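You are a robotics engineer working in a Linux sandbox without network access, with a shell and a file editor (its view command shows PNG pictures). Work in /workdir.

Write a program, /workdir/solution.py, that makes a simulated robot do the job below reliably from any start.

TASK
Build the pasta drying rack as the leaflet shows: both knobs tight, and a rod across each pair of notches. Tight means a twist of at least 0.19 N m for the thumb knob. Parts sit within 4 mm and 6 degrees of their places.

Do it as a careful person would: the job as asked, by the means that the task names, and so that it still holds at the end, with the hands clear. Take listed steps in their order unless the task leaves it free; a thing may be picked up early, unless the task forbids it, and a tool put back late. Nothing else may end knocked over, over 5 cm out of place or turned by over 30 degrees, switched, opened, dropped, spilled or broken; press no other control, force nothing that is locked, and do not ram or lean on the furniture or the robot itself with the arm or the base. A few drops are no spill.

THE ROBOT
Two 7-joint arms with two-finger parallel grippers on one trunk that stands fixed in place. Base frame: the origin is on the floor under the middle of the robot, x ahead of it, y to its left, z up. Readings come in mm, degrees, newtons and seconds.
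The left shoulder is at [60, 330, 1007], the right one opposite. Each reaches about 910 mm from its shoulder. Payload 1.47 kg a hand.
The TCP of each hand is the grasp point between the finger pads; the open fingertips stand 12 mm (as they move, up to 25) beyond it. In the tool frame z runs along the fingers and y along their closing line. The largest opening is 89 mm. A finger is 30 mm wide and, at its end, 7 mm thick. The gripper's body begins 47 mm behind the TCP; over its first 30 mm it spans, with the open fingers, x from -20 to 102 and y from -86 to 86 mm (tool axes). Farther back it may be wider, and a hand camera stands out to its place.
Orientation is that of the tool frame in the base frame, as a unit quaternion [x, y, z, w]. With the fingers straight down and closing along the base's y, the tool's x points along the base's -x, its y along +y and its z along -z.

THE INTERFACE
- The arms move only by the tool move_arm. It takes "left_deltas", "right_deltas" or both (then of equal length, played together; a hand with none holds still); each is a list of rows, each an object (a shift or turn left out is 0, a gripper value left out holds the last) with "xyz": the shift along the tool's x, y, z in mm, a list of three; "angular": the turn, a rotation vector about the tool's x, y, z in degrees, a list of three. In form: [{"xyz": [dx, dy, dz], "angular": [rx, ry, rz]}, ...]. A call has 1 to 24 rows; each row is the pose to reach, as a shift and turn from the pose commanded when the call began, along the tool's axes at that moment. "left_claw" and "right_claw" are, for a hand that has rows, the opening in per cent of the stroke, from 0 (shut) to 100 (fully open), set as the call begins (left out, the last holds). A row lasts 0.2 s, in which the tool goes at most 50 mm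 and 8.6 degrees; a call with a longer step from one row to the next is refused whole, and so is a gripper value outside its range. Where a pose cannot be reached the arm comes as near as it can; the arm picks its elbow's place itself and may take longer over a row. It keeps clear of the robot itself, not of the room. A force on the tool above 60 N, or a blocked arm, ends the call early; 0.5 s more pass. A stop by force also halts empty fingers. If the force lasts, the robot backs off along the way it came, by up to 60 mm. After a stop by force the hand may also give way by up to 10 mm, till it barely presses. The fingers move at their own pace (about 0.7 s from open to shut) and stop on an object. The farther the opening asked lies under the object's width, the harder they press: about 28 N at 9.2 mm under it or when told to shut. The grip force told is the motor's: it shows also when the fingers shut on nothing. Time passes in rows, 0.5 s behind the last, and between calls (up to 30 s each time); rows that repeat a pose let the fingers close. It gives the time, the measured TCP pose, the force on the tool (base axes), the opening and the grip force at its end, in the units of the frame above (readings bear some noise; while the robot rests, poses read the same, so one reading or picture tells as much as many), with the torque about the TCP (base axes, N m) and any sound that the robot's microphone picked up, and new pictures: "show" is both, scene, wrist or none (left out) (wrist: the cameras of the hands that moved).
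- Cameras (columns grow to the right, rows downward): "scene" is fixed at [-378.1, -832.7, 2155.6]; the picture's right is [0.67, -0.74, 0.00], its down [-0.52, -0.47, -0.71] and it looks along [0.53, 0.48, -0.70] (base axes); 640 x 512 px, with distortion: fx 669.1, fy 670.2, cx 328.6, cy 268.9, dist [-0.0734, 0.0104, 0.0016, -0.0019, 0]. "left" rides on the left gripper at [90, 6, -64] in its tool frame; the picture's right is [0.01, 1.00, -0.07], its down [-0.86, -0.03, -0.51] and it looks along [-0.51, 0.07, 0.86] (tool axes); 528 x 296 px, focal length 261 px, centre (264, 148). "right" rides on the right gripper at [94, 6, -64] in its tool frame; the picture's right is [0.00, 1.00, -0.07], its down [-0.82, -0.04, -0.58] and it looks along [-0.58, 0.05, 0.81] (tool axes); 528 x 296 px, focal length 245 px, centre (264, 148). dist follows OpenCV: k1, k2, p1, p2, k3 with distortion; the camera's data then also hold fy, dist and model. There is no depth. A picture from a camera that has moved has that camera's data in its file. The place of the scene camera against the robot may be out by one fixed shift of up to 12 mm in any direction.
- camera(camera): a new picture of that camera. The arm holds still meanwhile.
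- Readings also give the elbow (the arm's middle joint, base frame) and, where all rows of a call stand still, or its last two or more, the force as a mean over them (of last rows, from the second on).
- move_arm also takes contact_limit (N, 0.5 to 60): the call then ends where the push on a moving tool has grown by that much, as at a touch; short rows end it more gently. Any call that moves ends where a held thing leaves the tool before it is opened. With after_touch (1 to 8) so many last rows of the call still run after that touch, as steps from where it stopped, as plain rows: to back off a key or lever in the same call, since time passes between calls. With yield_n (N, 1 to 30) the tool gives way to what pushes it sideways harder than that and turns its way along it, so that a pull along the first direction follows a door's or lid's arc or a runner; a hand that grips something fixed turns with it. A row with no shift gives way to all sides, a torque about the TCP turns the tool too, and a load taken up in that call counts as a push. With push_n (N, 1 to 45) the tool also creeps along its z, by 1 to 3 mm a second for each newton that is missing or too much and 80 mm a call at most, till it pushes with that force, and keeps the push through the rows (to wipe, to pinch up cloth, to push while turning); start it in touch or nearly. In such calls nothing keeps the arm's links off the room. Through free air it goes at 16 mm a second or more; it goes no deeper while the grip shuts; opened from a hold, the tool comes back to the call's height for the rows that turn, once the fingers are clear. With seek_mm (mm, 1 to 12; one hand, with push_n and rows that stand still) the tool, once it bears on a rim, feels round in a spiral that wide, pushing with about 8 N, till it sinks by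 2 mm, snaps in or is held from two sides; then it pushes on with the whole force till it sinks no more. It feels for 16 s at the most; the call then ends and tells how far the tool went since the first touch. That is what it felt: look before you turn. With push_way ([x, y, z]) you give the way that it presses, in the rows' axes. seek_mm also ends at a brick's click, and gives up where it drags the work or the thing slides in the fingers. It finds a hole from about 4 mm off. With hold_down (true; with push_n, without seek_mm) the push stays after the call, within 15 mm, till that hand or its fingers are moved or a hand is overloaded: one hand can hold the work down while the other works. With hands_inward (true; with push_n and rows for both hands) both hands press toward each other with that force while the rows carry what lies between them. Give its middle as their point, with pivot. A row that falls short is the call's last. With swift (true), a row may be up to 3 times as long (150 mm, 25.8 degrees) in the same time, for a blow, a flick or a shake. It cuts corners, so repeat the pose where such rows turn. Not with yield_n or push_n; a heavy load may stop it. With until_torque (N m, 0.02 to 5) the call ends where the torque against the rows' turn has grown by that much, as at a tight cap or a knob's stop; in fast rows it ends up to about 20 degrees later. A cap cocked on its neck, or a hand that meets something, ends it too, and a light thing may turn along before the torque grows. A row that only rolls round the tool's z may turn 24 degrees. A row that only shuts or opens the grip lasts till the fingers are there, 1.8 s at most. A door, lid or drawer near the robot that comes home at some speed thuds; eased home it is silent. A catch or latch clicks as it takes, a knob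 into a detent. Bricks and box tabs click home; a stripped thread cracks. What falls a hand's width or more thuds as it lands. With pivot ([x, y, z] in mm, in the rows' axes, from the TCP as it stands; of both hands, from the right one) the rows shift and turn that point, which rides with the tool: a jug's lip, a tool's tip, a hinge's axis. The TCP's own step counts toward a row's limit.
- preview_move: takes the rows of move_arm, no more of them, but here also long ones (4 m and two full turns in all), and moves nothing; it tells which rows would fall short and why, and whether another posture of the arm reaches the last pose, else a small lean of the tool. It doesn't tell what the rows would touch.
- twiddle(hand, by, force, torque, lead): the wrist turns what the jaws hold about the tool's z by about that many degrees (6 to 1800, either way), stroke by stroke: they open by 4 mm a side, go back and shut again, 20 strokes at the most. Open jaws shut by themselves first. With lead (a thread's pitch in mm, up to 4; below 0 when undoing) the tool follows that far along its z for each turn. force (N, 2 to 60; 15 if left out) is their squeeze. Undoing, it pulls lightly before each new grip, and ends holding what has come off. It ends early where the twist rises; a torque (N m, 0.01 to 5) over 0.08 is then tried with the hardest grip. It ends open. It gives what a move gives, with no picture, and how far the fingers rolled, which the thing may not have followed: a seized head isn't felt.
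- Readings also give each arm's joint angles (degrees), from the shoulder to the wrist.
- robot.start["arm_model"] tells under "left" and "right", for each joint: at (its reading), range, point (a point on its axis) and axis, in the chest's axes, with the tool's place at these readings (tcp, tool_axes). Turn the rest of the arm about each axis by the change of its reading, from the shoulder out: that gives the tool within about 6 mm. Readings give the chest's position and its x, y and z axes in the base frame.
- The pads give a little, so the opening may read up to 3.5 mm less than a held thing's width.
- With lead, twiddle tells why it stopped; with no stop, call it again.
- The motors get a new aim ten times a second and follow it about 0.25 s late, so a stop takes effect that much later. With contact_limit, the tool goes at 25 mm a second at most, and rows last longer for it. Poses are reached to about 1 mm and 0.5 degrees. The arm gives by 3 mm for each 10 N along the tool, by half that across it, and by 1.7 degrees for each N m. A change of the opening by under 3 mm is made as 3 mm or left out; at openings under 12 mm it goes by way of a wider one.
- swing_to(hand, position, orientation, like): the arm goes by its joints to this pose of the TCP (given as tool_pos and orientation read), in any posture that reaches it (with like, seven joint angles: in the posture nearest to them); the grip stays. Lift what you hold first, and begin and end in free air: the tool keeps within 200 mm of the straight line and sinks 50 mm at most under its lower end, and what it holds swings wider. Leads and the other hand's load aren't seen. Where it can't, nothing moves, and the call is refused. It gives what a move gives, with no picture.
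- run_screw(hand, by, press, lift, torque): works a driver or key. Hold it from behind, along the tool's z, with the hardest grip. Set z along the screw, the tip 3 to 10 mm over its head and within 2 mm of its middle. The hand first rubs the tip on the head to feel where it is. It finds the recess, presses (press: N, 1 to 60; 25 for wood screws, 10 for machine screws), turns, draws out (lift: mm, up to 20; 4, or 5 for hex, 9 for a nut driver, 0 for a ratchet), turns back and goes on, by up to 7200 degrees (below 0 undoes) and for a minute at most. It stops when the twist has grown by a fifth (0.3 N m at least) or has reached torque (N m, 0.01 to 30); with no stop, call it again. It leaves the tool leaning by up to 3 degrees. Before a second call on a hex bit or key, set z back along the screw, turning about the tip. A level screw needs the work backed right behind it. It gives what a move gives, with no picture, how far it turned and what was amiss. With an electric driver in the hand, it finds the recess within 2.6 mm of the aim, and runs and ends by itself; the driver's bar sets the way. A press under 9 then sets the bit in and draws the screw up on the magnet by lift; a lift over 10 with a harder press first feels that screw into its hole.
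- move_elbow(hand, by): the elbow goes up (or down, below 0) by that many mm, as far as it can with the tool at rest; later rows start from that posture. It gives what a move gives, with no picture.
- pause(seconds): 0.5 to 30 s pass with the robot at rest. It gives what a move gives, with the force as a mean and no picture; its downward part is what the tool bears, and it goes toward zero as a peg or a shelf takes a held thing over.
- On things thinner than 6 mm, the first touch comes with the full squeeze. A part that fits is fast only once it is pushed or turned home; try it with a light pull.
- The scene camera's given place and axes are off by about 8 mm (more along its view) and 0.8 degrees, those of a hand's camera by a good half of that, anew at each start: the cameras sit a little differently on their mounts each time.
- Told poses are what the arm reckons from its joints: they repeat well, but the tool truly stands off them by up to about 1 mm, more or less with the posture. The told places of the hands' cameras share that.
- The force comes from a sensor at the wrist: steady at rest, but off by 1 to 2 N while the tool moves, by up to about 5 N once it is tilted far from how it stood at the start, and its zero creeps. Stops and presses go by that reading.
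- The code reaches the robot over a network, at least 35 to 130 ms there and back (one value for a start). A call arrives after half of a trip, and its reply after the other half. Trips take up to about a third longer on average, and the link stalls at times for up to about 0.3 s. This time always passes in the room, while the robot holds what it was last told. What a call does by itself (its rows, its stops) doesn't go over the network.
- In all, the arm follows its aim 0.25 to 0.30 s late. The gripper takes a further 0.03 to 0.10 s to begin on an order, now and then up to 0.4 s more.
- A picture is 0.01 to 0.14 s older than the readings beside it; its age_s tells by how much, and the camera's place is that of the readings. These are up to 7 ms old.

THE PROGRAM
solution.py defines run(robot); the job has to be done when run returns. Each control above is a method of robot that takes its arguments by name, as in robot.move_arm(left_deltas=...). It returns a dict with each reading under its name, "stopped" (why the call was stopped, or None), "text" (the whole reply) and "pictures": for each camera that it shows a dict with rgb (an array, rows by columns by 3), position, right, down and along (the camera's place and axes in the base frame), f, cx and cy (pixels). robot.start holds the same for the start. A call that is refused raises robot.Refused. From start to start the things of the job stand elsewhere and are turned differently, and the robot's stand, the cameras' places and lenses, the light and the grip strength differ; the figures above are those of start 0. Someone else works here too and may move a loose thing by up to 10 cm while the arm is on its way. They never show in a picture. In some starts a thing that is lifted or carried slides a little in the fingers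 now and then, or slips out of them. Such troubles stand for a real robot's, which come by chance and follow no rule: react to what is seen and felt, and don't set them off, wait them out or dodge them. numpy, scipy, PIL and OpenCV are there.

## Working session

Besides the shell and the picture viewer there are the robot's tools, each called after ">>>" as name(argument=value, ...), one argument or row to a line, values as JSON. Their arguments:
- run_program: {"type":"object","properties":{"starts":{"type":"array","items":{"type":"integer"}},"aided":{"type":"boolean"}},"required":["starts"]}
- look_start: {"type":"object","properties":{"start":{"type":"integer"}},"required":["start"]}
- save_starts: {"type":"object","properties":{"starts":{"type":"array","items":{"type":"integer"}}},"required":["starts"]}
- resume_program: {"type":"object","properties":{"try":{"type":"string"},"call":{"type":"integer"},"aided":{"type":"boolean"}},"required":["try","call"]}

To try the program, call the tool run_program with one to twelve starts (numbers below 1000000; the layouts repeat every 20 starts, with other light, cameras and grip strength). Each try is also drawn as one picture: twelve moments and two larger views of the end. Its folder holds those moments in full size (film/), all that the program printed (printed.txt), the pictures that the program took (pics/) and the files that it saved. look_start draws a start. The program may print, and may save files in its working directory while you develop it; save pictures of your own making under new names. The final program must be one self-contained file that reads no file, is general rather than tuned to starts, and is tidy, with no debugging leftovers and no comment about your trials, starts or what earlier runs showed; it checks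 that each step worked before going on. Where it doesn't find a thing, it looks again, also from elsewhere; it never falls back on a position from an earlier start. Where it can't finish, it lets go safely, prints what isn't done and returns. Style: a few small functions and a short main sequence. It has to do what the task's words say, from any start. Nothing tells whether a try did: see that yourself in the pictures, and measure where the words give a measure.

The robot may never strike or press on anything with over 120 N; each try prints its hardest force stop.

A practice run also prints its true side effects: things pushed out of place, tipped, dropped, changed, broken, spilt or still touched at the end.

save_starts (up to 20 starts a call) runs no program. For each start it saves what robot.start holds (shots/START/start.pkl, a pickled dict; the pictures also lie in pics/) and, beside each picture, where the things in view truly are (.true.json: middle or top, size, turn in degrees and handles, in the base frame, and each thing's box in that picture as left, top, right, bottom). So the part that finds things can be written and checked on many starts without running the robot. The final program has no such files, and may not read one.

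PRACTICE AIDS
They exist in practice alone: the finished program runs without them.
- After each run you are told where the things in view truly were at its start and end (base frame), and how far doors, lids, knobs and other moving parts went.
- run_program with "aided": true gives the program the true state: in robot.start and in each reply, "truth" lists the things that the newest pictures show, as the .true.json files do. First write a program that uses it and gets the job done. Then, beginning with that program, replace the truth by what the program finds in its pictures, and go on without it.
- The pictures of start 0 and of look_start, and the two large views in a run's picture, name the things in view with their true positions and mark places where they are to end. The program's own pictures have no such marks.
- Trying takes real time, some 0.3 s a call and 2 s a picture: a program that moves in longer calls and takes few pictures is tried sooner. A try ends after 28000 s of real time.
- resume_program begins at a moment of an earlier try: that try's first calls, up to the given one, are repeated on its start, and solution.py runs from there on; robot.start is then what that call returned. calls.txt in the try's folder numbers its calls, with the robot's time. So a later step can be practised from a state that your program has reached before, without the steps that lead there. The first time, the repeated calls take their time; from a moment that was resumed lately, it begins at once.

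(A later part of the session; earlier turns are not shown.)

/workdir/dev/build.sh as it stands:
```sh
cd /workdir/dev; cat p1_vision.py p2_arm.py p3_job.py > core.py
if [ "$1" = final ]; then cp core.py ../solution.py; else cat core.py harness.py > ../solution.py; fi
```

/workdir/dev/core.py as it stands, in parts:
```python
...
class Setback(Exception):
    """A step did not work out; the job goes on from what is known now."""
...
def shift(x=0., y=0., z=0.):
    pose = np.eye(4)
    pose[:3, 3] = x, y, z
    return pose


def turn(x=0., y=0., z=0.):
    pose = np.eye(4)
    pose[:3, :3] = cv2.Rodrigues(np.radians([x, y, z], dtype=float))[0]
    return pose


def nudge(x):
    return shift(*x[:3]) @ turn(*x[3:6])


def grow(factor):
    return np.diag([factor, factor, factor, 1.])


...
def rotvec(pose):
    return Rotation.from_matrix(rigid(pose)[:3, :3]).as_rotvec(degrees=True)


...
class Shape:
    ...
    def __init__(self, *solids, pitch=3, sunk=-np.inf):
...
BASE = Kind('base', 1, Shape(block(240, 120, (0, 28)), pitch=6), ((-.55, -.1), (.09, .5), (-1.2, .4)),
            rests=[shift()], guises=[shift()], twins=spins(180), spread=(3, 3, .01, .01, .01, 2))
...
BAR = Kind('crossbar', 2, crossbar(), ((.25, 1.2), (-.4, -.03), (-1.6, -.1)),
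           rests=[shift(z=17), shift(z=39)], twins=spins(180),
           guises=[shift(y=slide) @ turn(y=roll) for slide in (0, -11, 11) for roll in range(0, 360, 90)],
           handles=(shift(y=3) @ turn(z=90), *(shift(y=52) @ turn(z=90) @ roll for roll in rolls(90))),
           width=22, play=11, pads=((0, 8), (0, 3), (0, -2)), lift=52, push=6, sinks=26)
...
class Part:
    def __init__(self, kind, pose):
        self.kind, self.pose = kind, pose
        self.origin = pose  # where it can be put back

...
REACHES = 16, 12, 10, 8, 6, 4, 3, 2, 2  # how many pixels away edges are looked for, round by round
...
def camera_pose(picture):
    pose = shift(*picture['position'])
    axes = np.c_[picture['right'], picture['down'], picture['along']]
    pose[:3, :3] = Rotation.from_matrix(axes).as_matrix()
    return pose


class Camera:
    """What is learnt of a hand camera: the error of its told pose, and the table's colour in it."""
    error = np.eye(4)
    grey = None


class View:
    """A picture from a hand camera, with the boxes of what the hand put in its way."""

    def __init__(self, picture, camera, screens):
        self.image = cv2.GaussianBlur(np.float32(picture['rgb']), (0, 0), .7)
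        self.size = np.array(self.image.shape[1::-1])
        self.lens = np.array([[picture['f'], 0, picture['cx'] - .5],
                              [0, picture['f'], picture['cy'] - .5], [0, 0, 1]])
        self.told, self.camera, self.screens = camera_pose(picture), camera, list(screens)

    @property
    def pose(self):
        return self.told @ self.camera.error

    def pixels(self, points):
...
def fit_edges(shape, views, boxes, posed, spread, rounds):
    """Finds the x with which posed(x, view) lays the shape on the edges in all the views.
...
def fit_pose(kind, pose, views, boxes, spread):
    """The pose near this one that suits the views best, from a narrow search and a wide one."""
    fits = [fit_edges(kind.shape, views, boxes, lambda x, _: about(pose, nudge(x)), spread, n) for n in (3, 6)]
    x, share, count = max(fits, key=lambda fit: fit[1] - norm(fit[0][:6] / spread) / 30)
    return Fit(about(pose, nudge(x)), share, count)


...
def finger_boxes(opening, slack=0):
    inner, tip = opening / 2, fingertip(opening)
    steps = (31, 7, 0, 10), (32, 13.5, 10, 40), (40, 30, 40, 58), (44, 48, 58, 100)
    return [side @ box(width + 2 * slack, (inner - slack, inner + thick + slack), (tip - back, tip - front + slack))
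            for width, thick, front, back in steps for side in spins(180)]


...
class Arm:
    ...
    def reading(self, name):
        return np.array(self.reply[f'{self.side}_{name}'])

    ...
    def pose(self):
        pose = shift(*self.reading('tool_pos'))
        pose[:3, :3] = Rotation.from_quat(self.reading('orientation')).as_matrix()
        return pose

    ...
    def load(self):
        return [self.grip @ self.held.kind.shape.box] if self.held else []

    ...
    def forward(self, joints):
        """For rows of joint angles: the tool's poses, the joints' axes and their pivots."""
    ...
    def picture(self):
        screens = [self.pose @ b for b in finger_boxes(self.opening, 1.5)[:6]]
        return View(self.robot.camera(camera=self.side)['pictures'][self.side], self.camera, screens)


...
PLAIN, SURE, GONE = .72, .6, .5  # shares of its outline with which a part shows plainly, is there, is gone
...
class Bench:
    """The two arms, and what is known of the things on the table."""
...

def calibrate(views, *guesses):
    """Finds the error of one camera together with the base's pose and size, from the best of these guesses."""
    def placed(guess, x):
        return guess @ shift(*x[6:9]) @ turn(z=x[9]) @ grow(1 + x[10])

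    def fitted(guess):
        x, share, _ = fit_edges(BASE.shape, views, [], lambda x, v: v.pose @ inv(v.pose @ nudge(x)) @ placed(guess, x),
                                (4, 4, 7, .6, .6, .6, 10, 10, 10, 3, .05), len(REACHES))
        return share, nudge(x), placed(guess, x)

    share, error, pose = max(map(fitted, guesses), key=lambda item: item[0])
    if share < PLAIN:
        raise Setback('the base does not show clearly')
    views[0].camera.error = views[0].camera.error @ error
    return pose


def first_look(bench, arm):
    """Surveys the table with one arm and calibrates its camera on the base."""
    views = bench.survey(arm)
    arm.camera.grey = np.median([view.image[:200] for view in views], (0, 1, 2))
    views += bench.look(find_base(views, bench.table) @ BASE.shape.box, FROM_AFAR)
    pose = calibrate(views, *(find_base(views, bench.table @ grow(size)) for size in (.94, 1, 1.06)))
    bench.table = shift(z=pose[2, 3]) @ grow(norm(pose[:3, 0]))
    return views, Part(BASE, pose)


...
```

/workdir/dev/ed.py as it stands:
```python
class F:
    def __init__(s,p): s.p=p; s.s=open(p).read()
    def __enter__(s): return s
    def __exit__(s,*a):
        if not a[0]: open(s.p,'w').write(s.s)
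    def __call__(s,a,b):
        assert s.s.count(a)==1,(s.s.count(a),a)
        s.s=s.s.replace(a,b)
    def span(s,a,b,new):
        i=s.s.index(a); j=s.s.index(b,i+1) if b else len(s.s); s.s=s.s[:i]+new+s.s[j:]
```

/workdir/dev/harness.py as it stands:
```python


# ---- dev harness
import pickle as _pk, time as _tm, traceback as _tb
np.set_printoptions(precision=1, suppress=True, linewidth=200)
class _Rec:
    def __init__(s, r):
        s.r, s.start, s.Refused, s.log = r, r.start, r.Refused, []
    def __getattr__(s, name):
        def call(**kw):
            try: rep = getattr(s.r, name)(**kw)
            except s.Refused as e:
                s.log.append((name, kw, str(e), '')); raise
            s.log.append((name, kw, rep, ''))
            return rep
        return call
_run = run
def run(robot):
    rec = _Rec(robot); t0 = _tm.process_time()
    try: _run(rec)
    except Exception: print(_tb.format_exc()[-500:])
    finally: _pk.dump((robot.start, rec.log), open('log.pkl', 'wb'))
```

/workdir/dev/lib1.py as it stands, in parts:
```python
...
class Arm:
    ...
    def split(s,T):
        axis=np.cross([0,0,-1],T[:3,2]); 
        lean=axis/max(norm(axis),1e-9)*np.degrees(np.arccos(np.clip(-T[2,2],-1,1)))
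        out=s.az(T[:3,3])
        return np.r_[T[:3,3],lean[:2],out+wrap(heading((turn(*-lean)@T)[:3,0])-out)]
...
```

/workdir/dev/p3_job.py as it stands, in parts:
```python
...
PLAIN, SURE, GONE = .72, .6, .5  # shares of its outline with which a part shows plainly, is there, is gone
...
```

```bash
cd /workdir/dev && cat > t22.py <<'E'
import replay,numpy as np,pickle,sys,types
from numpy.linalg import inv
from core import *
np.set_printoptions(precision=2,suppress=True,linewidth=200)
for run,side in (('042_start307','right'),('042_start307','left'),('034_start288','right'),('025_start220','right')):
    st,L=pickle.load(open(f'../runs/{run}/log.pkl','rb'))
    arm=Arm(types.SimpleNamespace(start=st),side); cam=arm.camera; views=[]
    for i,(n,kw,rep,_) in enumerate(L[:82]):
        if n=='camera' and kw['camera']==side:
            arm.reply=L[i-1][2]
            v=View(rep['pictures'][side],cam,[arm.pose@b for b in finger_boxes(88.9,1.5)[:6]]); v.q=arm.reading('joint angles'); v.tool=arm.pose; views.append(v)
            t=([t for t in rep['truth'] if 'base' in t['name']] or [t])[0]
    base=shift(*t['centre'][:2],t['foot_top_z'][0])@turn(z=t['yaw'])@grow(t['size'][0]/240)
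    def placed(x): return base@shift(*x[6:9])@turn(z=x[9])@grow(1+x[10])
    def D(x,v):
        a,b=arm.forward(np.array([v.q,v.q+np.r_[0,x[11:16],0]]))[0]; return b@inv(a)
    sp=(4,4,7,.6,.6,.6,10,10,10,3,.05)
    x,sh,n=fit_edges(BASE.shape,views,[],lambda x,v:v.pose@inv(v.pose@nudge(x))@placed(x),sp,9); print(run,side,round(sh,2),x)
    x,sh,n=fit_edges(BASE.shape,views,[],lambda x,v:v.pose@inv(D(x,v)@v.pose@nudge(x))@placed(x),sp+(.2,)*5,9); print('   joints',round(sh,2),x)
    x,sh,n=fit_edges(BASE.shape,views,[],lambda x,v:v.pose@np.diag([1+x[11],1+x[12],1,1])@inv(v.pose@nudge(x))@placed(x),sp+(.02,)*2,9); print('   focal',round(sh,2),x)
    x,sh,n=fit_edges(BASE.shape,views,[],lambda x,v:v.pose@inv(v.pose@nudge(x))@placed(x)@turn(x[11],x[12]),sp+(1,)*2,9); print('   tilt',round(sh,2),x)
E
python3 t22.py
```

```text
042_start307 right 0.68 [-1.67 -2.18  0.79 -0.27  0.32 -0.93 -0.49  1.39 -0.47 -0.02  0.01 -1.17]
   joints 0.92 [ 1.27  2.12 -2.62  0.2  -0.13 -0.71  0.87 -2.27 -0.01 -0.29  0.    0.05 -0.04  0.02 -0.52  0.08 -0.62]
   focal 0.71 [-3.95 -3.51  9.68 -0.45  0.66 -0.96 -0.54  1.72 -0.1   0.13  0.01 -0.03 -0.03 -1.17]
   tilt 0.7 [-0.99 -3.25  1.7  -0.36  0.24 -0.99 -0.48  1.69 -1.2  -0.12  0.01  0.68 -0.01 -1.17]
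042_start307 left 0.93 [-2.07  1.53 -4.84  0.41  0.03 -0.4  -0.49  0.13  0.72 -0.06  0.   -0.72]
   joints 0.93 [-2.34  1.41 -4.96  0.41  0.08 -0.37 -0.32 -0.25  1.22 -0.13  0.   -0.09  0.03  0.01 -0.01  0.01 -0.69]
   focal 0.92 [-2.06  1.55 -4.81  0.41  0.04 -0.41 -0.52  0.15  0.72 -0.05  0.    0.   -0.   -0.71]
   tilt 0.93 [-2.08  1.5  -4.89  0.41  0.04 -0.39 -0.47  0.17  0.64 -0.07  0.    0.22  0.03 -0.73]
034_start288 right 0.8 [-2.37  7.1  -7.38  0.15 -0.14  0.49  1.99 -0.58  1.04 -0.2   0.   -0.64]
   joints 0.8 [-1.93  6.03 -7.41 -0.09 -0.3   0.53 -0.01 -1.11  1.52 -0.19  0.01  0.17  0.05 -0.37 -0.2  -0.02 -0.6 ]
   focal 0.8 [-3.13  6.7  -4.95  0.14 -0.02  0.51  1.69 -0.64  0.76 -0.19  0.   -0.01 -0.01 -0.65]
   tilt 0.8 [-2.16  7.21 -7.04  0.19 -0.16  0.49  1.75 -0.63  0.89 -0.17  0.   -0.15 -0.25 -0.7 ]
025_start220 right 0.84 [ 1.52 -5.28 -0.79  0.01  0.56 -0.17 -0.44  0.61 -0.39  0.12 -0.   -0.47]
   joints 0.83 [ 1.53 -5.1  -1.11  0.02  0.56 -0.08 -0.02  0.84  0.99 -0.04 -0.01 -0.09 -0.06 -0.05  0.03  0.1  -0.35]
   focal 0.84 [ 1.45 -5.24 -0.6   0.02  0.58 -0.19 -0.44  0.62 -0.37  0.14 -0.   -0.   -0.   -0.48]
   tilt 0.85 [ 1.26 -5.41 -1.11 -0.02  0.58 -0.11 -0.44  0.63 -0.42  0.11 -0.   -0.44  0.14 -0.46]
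```

```bash
cd /workdir/dev && cat > t23.py <<'E'
import replay,numpy as np,pickle,sys,types,glob
from numpy.linalg import inv
from core import *
np.set_printoptions(precision=2,suppress=True,linewidth=200)
res=[]
for f in sorted(sum((glob.glob(f'../runs/{p}*/log.pkl') for p in sys.argv[2:]),[])):
  st,L=pickle.load(open(f,'rb'))
  last=max(i for i,(n,kw,rep,_) in enumerate(L[:90]) if kw.get('camera')=='right')
  for side in ('left','right'):
    arm=Arm(types.SimpleNamespace(start=st),side); cam=arm.camera; views=[]
    for i,(n,kw,rep,_) in enumerate(L[:last+1]):
        if n=='camera' and kw['camera']==side:
            arm.reply=L[i-1][2]
            v=View(rep['pictures'][side],cam,[arm.pose@b for b in finger_boxes(88.9,1.5)[:6]]); v.tcp=shift(*arm.pose[:3,3]); v.ax=arm.forward(arm.reading('joint angles')[None])[1][0]; views.append(v)
            t=([t for t in rep['truth'] if 'base' in t['name']] or [None])[0] or globals().get('t')
    base=shift(*t['centre'][:2],t['foot_top_z'][0])@turn(z=t['yaw'])@grow(t['size'][0]/240)
    def placed(x): return shift(*x[6:9])@base@turn(z=x[9])@grow(1+x[10])
    sp=(4,4,7,.6,.6,.6,10,10,10,3,.05); row=[]
    for D,e in ((lambda x,v:np.eye(4),()),(lambda x,v:turn(*x[11:13]),(.15,)*2),(lambda x,v:turn(*x[11:17]@v.ax[:6]),(.15,)*6)):
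        x,sh,n=fit_edges(BASE.shape,views,[],lambda x,v:v.pose@inv(v.tcp@D(x,v)@inv(v.tcp)@v.pose@nudge(x))@placed(x),sp+e,9); row.append((sh,x))
    res.append((f,side,row))
    if '307' in f: [print(side,round(s,2),x) for s,x in row]
pickle.dump(res,open(sys.argv[1],'wb'))
E
(python3 t23.py c1.pkl 042 040 025 & python3 t23.py c2.pkl 034 027; wait); python3 - <<'E'
import pickle,numpy as np
np.set_printoptions(precision=2,suppress=True,linewidth=200)
R=pickle.load(open('/workdir/dev/c1.pkl','rb'))+pickle.load(open('/workdir/dev/c2.pkl','rb'))
for k in range(3):
    S=np.array([r[2][k][0] for r in R]); X=np.array([r[2][k][1] for r in R])
    print(k,'share',S.mean().round(3),np.sort(S)[:5],'base rms',np.sqrt((X[:,6:9]**2).mean(0)),'max',abs(X[:,6:9]).max(0),'tilt rms',X[:,11:-1].std(0))
E
```

```text
left 0.92 [-2.06  1.54 -4.87  0.41  0.03 -0.4  -0.52  0.17  0.79 -0.06  0.   -0.72]
left 0.93 [-2.14  1.48 -4.96  0.41  0.05 -0.4  -0.31  0.37  0.71 -0.07  0.    0.04 -0.04 -0.72]
left 0.93 [-2.11  1.39 -5.38  0.4   0.03 -0.29 -0.11  0.23  0.61 -0.08  0.   -0.12 -0.12  0.    0.01 -0.04  0.05 -0.72]
right 0.68 [-1.66 -2.14  0.77 -0.27  0.32 -0.93 -0.45  1.51 -0.49 -0.02  0.01 -1.17]
right 0.74 [-0.21 -1.49  0.04 -0.11  0.08 -0.99 -0.68 -0.36 -1.25 -0.03  0.01 -0.42  0.1  -1.35]
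right 0.92 [ 1.5   1.44 -2.54  0.13 -0.31 -0.39  0.54 -1.3   0.44 -0.2   0.    0.37 -0.03 -0.05  0.08 -0.78  0.11 -0.71]
0 share 0.913 [0.68 0.81 0.84 0.85 0.86] base rms [0.7  0.59 0.73] max [2.12 1.51 2.26] tilt rms []
1 share 0.915 [0.74 0.8  0.84 0.87 0.87] base rms [0.61 0.55 0.74] max [1.97 1.64 2.45] tilt rms [0.09 0.08]
2 share 0.919 [0.79 0.85 0.87 0.87 0.87] base rms [0.54 0.54 0.71] max [1.5  1.44 2.34] tilt rms [0.11 0.05 0.07 0.05 0.11 0.07]
```

```bash
cd /workdir/dev && cat > t24.py <<'E'
import numpy as np,pickle,sys,types
from numpy.linalg import inv
from core import *
np.set_printoptions(precision=2,suppress=True,linewidth=200)
st,L=pickle.load(open('../runs/042_start307/log.pkl','rb')); side='right'
arm=Arm(types.SimpleNamespace(start=st),side); cam=arm.camera; views=[]
for i,(n,kw,rep,_) in enumerate(L[:82]):
    if n=='camera' and kw['camera']==side:
        arm.reply=L[i-1][2]
        v=View(rep['pictures'][side],cam,[arm.pose@b for b in finger_boxes(88.9,1.5)[:6]]); views.append(v); m=inv(arm.mount)@inv(arm.pose)@v.told; v.m=np.r_[m[:3,3],rotvec(m)]
base=shift(529.6,6.1,745.3)@turn(z=-3.06)@grow(1.068)
def placed(x): return shift(*x[6:9])@base@turn(z=x[9])@grow(1+x[10])
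for drop in ((9,),(5,9),(4,9),(4,5,9)):
    vs=[v for i,v in enumerate(views) if i not in drop]
    X,sh,n=fit_edges(BASE.shape,vs,[],lambda x,v:v.pose@inv(v.pose@nudge(x))@placed(x),(4,4,7,.6,.6,.6,10,10,10,3,.05),9); print(drop,round(sh,2),X)
cam.error=nudge(X)
for i,v in enumerate(views):
    x,sh,n=fit_edges(BASE.shape,[v],[],lambda x,v:shift(*x[:3])@placed(X),(3,3,3),6); print(i,round(sh,2),x,'mount',abs(v.m).max().round(2),'cam',v.pose[:3,3].round(),v.pose[:3,2])
E
python3 t24.py
```

```text
(9,) 0.77 [-0.53  0.44 -1.44 -0.01  0.22 -0.88 -0.04  1.67  0.73  0.02  0.01 -1.07]
(5, 9) 0.88 [-0.05  1.34 -2.48  0.04  0.21 -0.86 -0.29  1.52  0.97 -0.1   0.01 -1.  ]
(4, 9) 0.8 [-1.16 -2.07  0.88 -0.28  0.27 -0.93 -0.26  1.26 -0.93 -0.05  0.01 -1.2 ]
(4, 5, 9) 0.84 [-0.39  0.63 -2.17 -0.07  0.24 -0.84 -0.98  1.43  0.9  -0.13  0.   -0.74]
0 1.0 [ 0.3   1.44 -2.09 -0.31] mount 0.2 cam [ 398. -269. 1248.] [-0.12  0.02 -0.99]
1 1.0 [ 1.35 -0.04 -0.57 -0.21] mount 0.36 cam [ 618. -270. 1247.] [-0.12  0.03 -0.99]
2 0.96 [-0.08 -0.28 -2.21 -0.08] mount 0.2 cam [ 546.  -15. 1247.] [-0.13 -0.03 -0.99]
3 0.96 [-0.01  1.9  -0.69 -0.13] mount 0.24 cam [ 542. -170. 1098.] [ 0.08  0.56 -0.82]
4 0.87 [ 1.4   0.32  0.64 -0.07] mount 0.77 cam [ 731. -120. 1034.] [-0.59  0.47 -0.66]
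5 0.9 [ 1.83 -2.15 -1.86 -0.17] mount 0.23 cam [ 450.  -19. 1154.] [ 0.05  0.08 -1.  ]
6 0.99 [-0.35 -2.37 -3.66 -0.52] mount 0.25 cam [ 430.  236. 1024.] [ 0.17 -0.72 -0.67]
7 0.81 [ 0.74  0.59 -2.55 -0.06] mount 0.25 cam [ 353.   32. 1098.] [ 0.54 -0.18 -0.82]
8 0.85 [ 0.92 -0.83 -1.95 -0.16] mount 0.77 cam [438.  75. 973.] [ 0.38 -0.43 -0.82]
9 0.79 [ 3.69 -4.01 -1.33 -0.18] mount 0.33 cam [ 457.  -26. 1012.] [ 0.12  0.14 -0.98]
10 0.89 [ 1.11 -0.05 -1.34 -0.12] mount 0.31 cam [591. -90. 974.] [-0.21  0.53 -0.82]
```

```bash
cd /workdir/dev && python3 - <<'E'
from ed import F
with F('p3_job.py') as r:
    r("    if share < PLAIN:\n        raise Setback('the base does not show clearly')", "    if share < GONE:\n        raise Setback('the base does not show clearly')")
E
sh build.sh
```

```text
(no output)
```

>>> run_program(
  starts=[307,300,308],
  aided=true,
)

```text
start 307: the program ran to its end; ended at 2161 s after 1224 calls; force stops 0; side effects: none; picture: runs/043_start307/film.png
truly, at the start (base frame, mm): green marble base middle [530.0, 6.0, 760.0], turned -3.0 degrees; rack post middle [647.0, 405.0, 862.0], turned 84.0 degrees; notched crossbar middle [443.0, 352.0, 766.0], turned -96.0 degrees; rack post middle [634.0, 278.0, 862.0], turned -96.0 degrees; notched crossbar middle [504.0, 345.0, 766.0], turned -96.0 degrees; drying rod middle [369.0, -211.0, 770.0], turned 165.0 degrees; drying rod middle [406.0, -221.0, 770.0], turned 165.0 degrees; drying rod middle [441.0, -230.0, 770.0], turned -15.0 degrees; drying rod middle [478.0, -240.0, 770.0], turned -15.0 degrees; drying rod middle [515.0, -250.0, 770.0], turned -15.0 degrees; drying rod middle [552.0, -260.0, 770.0], turned -15.0 degrees; thumb knob middle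 [701.0, 346.0, 760.0], turned 78.0 degrees; thumb knob middle [562.0, 251.0, 765.0], turned 70.0 degrees; purple drying mat middle [460.0, -235.0, 757.0], turned -105.0 degrees; blue drying mat middle [549.0, 340.0, 758.0], turned -96.0 degrees; pasta rack leaflet middle [787.0, 0.0, 869.0], turned -90.0 degrees
truly, at the end (base frame, mm): green marble base middle [530.0, 6.0, 760.0], turned -3.0 degrees; rack post middle [433.0, 12.0, 865.0], turned 87.0 degrees; notched crossbar middle [434.0, 12.0, 949.0], turned 87.0 degrees; rack post middle [626.0, 1.0, 865.0], turned -93.0 degrees; notched crossbar middle [627.0, 1.0, 949.0], turned 87.0 degrees; drying rod middle [532.0, 45.0, 955.0], turned -93.0 degrees; drying rod middle [533.0, 79.0, 955.0], turned -93.0 degrees; drying rod middle [533.0, 114.0, 955.0], turned -93.0 degrees; drying rod middle [527.0, -32.0, 955.0], turned -93.0 degrees; drying rod middle [527.0, -66.0, 955.0], turned -93.0 degrees; drying rod middle [524.0, -100.0, 955.0], turned 87.0 degrees; thumb knob middle [433.0, 12.0, 972.0], turned 152.0 degrees; thumb knob middle [626.0, 1.0, 972.0], turned -162.0 degrees
Setback: the base does not show clearly.
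Setback: a rod does not go in.
Setback: the base does not show clearly.
Setback: a rod does not go in.
Setback: the base does not show clearly.
Setback: a rod stays off its place.
Setback: a rod stays off its place.
Setback: a rod stays off its place.
The rack is built.

start 300: the program ran to its end; ended at 1462 s after 633 calls; force stops 0; side effects: none; picture: runs/043_start300/film.png
truly, at the start (base frame, mm): green marble base middle [663.0, -67.0, 750.0], turned -91.0 degrees; rack post middle [679.0, 317.0, 847.0], turned -89.0 degrees; notched crossbar middle [497.0, 232.0, 755.0], turned -86.0 degrees; rack post middle [688.0, 195.0, 847.0], turned -86.0 degrees; notched crossbar middle [556.0, 236.0, 755.0], turned -86.0 degrees; drying rod middle [556.0, -364.0, 760.0], turned -177.0 degrees; drying rod middle [595.0, -362.0, 760.0], turned -177.0 degrees; drying rod middle [635.0, -360.0, 760.0], turned -177.0 degrees; drying rod middle [675.0, -358.0, 760.0], turned -177.0 degrees; drying rod middle [713.0, -357.0, 760.0], turned 3.0 degrees; drying rod middle [753.0, -355.0, 760.0], turned 3.0 degrees; thumb knob middle [711.0, 348.0, 754.0], turned 105.0 degrees; thumb knob middle [643.0, 353.0, 754.0], turned 165.0 degrees; purple drying mat middle [654.0, -359.0, 747.0], turned -87.0 degrees; checked napkin middle [631.0, 676.0, 759.0], its own corners [[607.0, 609.0, 736.0], [533.0, 704.0, 742.0], [583.0, 759.0, 736.0], [767.0, 636.0, 736.0]], 27% lying open
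truly, at the end (base frame, mm): green marble base middle [663.0, -67.0, 750.0], turned -91.0 degrees; rack post middle [665.0, 25.0, 849.0], turned -91.0 degrees; notched crossbar middle [665.0, 25.0, 929.0], turned 178.0 degrees; rack post middle [662.0, -158.0, 849.0], turned -1.0 degrees; notched crossbar middle [662.0, -158.0, 929.0], turned -1.0 degrees; drying rod middle [562.0, -66.0, 934.0], turned -1.0 degrees; drying rod middle [595.0, -65.0, 934.0], turned -1.0 degrees; drying rod middle [627.0, -64.0, 934.0], turned -1.0 degrees; drying rod middle [700.0, -67.0, 934.0], turned -1.0 degrees; drying rod middle [732.0, -68.0, 934.0], turned -1.0 degrees; drying rod middle [765.0, -70.0, 934.0], turned -1.0 degrees; thumb knob middle [665.0, 25.0, 951.0], turned -112.0 degrees; thumb knob middle [662.0, -158.0, 951.0], turned 51.0 degrees
Setback: a knob is no longer where it was.
The rack is built.

start 308: the program ran to its end; ended at 1319 s after 583 calls; force stops 0; side effects: none; picture: runs/043_start308/film.png
truly, at the start (base frame, mm): green marble base middle [591.0, 118.0, 753.0], turned -170.0 degrees; rack post middle [639.0, 482.0, 852.0], turned 11.0 degrees; notched crossbar middle [455.0, 394.0, 758.0], turned -85.0 degrees; rack post middle [650.0, 359.0, 852.0], turned -85.0 degrees; notched crossbar middle [515.0, 399.0, 758.0], turned -85.0 degrees; drying rod middle [521.0, -283.0, 762.0], turned 18.0 degrees; drying rod middle [556.0, -271.0, 762.0], turned 18.0 degrees; drying rod middle [593.0, -259.0, 762.0], turned -162.0 degrees; drying rod middle [629.0, -247.0, 762.0], turned -162.0 degrees; drying rod middle [665.0, -236.0, 762.0], turned -162.0 degrees; drying rod middle [700.0, -224.0, 762.0],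 turned -162.0 degrees; thumb knob middle [746.0, 285.0, 749.0], turned -172.0 degrees; thumb knob middle [593.0, 289.0, 757.0], turned -143.0 degrees; purple drying mat middle [610.0, -253.0, 749.0], turned -72.0 degrees; blue drying mat middle [558.0, 402.0, 751.0], turned -85.0 degrees
truly, at the end (base frame, mm): green marble base middle [591.0, 118.0, 753.0], turned -170.0 degrees; rack post middle [499.0, 102.0, 854.0], turned -79.0 degrees; notched crossbar middle [499.0, 102.0, 935.0], turned 100.0 degrees; rack post middle [682.0, 134.0, 854.0], turned -79.0 degrees; notched crossbar middle [682.0, 134.0, 935.0], turned 100.0 degrees; drying rod middle [585.0, 154.0, 941.0], turned 100.0 degrees; drying rod middle [608.0, 17.0, 941.0], turned 100.0 degrees; drying rod middle [579.0, 188.0, 941.0], turned 100.0 degrees; drying rod middle [603.0, 49.0, 941.0], turned -80.0 degrees; drying rod middle [572.0, 219.0, 941.0], turned 100.0 degrees; drying rod middle [598.0, 82.0, 941.0], turned -80.0 degrees; thumb knob middle [499.0, 102.0, 957.0], turned -71.0 degrees; thumb knob middle [682.0, 134.0, 957.0], turned 39.0 degrees
The rack is built.
```

```bash
cd /workdir/dev && python3 chk.py 043; python3 - <<'E'
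from ed import F
with F('p1_vision.py') as r:
    r('''    """What is learnt of a hand camera: the error of its told pose, and the table's colour in it."""
    error = np.eye(4)
''','''    """What is learnt of a hand camera: the errors of its mount and of the joints, and the table's colour in it."""
    errors = np.zeros(12)
''')
    r("def __init__(self, picture, camera, screens):","def __init__(self, picture, camera, screens, tcp, axes):")
    r('''        self.told, self.camera, self.screens = camera_pose(picture), camera, list(screens)

    @property
    def pose(self):
        return self.told @ self.camera.error
''','''        self.told, self.camera, self.screens, self.tcp, self.axes = camera_pose(picture), camera, screens, tcp, axes
        self.pose = self.corrected(camera.errors)

    def corrected(self, errors):
        """The camera's pose, given these errors. Those of the joints tilt the hand about its TCP."""
        return shift(*self.tcp) @ turn(*errors[6:] @ self.axes[:6]) @ shift(*-self.tcp) @ self.told @ nudge(errors)
''')
with F('p2_arm.py') as r:
    r('''        return View(self.robot.camera(camera=self.side)['pictures'][self.side], self.camera, screens)
''','''        axes = self.forward(self.reading('joint angles')[None])[1][0]
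        picture = self.robot.camera(camera=self.side)['pictures'][self.side]
        return View(picture, self.camera, screens, self.pose[:3, 3], axes)
''')
with F('p3_job.py') as r:
    r.span('def calibrate(views','def first_look','''def calibrate(views, *guesses):
    """Finds the errors of one camera together with the base's pose and size, from the best of these guesses."""
    def placed(guess, x):
        return guess @ shift(*x[12:15]) @ turn(z=x[15]) @ grow(1 + x[16])

    def fitted(guess):
        x, share, _ = fit_edges(
            BASE.shape, views, [], lambda x, v: v.pose @ inv(v.corrected(camera.errors + x[:12])) @ placed(guess, x),
            (4, 4, 7, .6, .6, .6, *[.12] * 6, 10, 10, 10, 3, .05), len(REACHES))
        return share, camera.errors + x[:12], placed(guess, x)

    camera = views[0].camera
    share, errors, pose = max(map(fitted, guesses), key=lambda item: item[0])
    if share < SURE:
        raise Setback('the base does not show clearly')
    camera.errors = errors
    for view in views:
        view.pose = view.corrected(errors)
    return pose


''')
E
sh build.sh; grep -n "\.error\b" core.py | grep -v seat; cat > t25.py <<'E'
"""t25.py RUN...: old (run's own) vs core calibration, judged by pairs of later views of parts at rest"""
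import replay,numpy as np,pickle,sys,types,glob
from numpy.linalg import inv,norm
np.set_printoptions(precision=2,suppress=True,linewidth=200)
out=[]
for f in sorted(sum((glob.glob(f'../runs/{p}*/log.pkl') for p in sys.argv[2:]),[])):
  run=f.split('/')[2]; st,L=pickle.load(open(f,'rb'))
  for core in (0,1):
    M,R=replay.load(run,core); M.print=lambda *a:0; replay.lo=1e9; b=M.Bench(R)
    last=max(i for i,(n,kw,rep,_) in enumerate(L[:90]) if kw.get('camera')=='right')
    def view(i):
        side=L[i][1]['camera']; arm=b.arms[side=='right']; arm.reply=next(L[j][2] for j in range(i,0,-1) if L[j][0]!='camera' and isinstance(L[j][2],dict)); R.i=i; return arm.picture()
    t=[t for n,k,r,_ in L[:40] if n=='camera' for t in r['truth'] if 'base' in t['name']][0]
    g=M.shift(*t['centre'][:2],t['foot_top_z'][0])@M.turn(z=t['yaw'])@M.grow(t['size'][0]/240)
    for side in ('left','right'):
        vs=[view(i) for i in range(last+1) if L[i][1].get('camera')==side]
        p=M.calibrate(vs[:-3],g); vs=[view(i) for i in range(last+1) if L[i][1].get('camera')==side]; p=M.calibrate(vs,p)
    cams=[i for i in range(last+20,len(L)) if L[i][0]=='camera']
    for i,j in zip(cams,cams[1:]):
        if L[i][1]!=L[j][1] or j-i>4 or L[i-2][0]!='move_arm' or any(L[k][0]=='move_arm' for k in range(i,j)): continue
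        vs=[view(i),view(j)]
        if vs[0].pose[2,3]<t['centre'][2]+350: continue
        for u in L[j][2]['truth']:
            if 'crossbar' in u['name'] and 150<u['centre'][2]-t['centre'][2]<200:
                q=M.shift(*u['centre'])@M.turn(z=u['yaw']+90)@M.grow(norm(p[:3,0])); fit=M.fit_pose(M.BAR,q,vs,[],M.BAR.spread)
                out.append((int(run[-3:]),core,L[i][1]['camera']=='right',fit.share,*(fit.pose-q)[:3,3]))
pickle.dump(out,open(sys.argv[1],'wb'))
E
(python3 t25.py c1.pkl 043 040 & python3 t25.py c2.pkl 034; wait); python3 - <<'E'
import pickle,numpy as np
np.set_printoptions(precision=3,suppress=True,linewidth=200)
A=np.array(pickle.load(open('/workdir/dev/c1.pkl','rb'))+pickle.load(open('/workdir/dev/c2.pkl','rb')))
for name,m in (('307',A[:,0]==307),('rest',A[:,0]!=307)):
  for side in (0,1):
    for c in (0,1):
        B=A[m&(A[:,1]==c)&(A[:,2]==side)]; print(name,side,c,len(B),B[:,3].mean().round(3),np.sqrt((B[:,4:]**2).mean(0)),abs(B[:,4:]).max(0))
E
```

```text
043_start300 base moved 0mm 0d | post 0.7mm 0d |sbar 1.2mm 1d |knob 0.8mm 0d | rod 2.7mm 0d
043_start307 base moved 0mm 0d | post 1.7mm 0d |sbar 1.2mm 0d |knob 1.6mm 0d | rod 3.3mm 0d
043_start308 base moved 0mm 0d | post 1.0mm 1d |sbar 0.8mm 0d |knob 0.8mm 0d | rod 1.4mm 0d
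307 0 0 11 0.753 [0.295 0.388 0.59 ] [0.49  0.704 0.963]
307 0 1 11 0.805 [0.384 0.208 0.173] [0.768 0.501 0.425]
307 1 0 24 0.533 [0.449 0.442 1.311] [0.947 1.181 3.315]
307 1 1 24 0.653 [0.594 0.599 0.579] [1.115 1.227 1.04 ]
rest 0 0 412 0.794 [0.552 0.647 0.715] [1.856 1.884 2.243]
rest 0 1 412 0.792 [0.443 0.635 0.63 ] [1.365 2.072 2.149]
rest 1 0 238 0.705 [0.703 0.54  0.705] [2.607 1.852 2.657]
rest 1 1 238 0.705 [0.592 0.493 0.725] [1.862 1.304 2.448]
```

```bash
cd /workdir/dev; awk 'length>120' core.py
```

```text
(no output)
```

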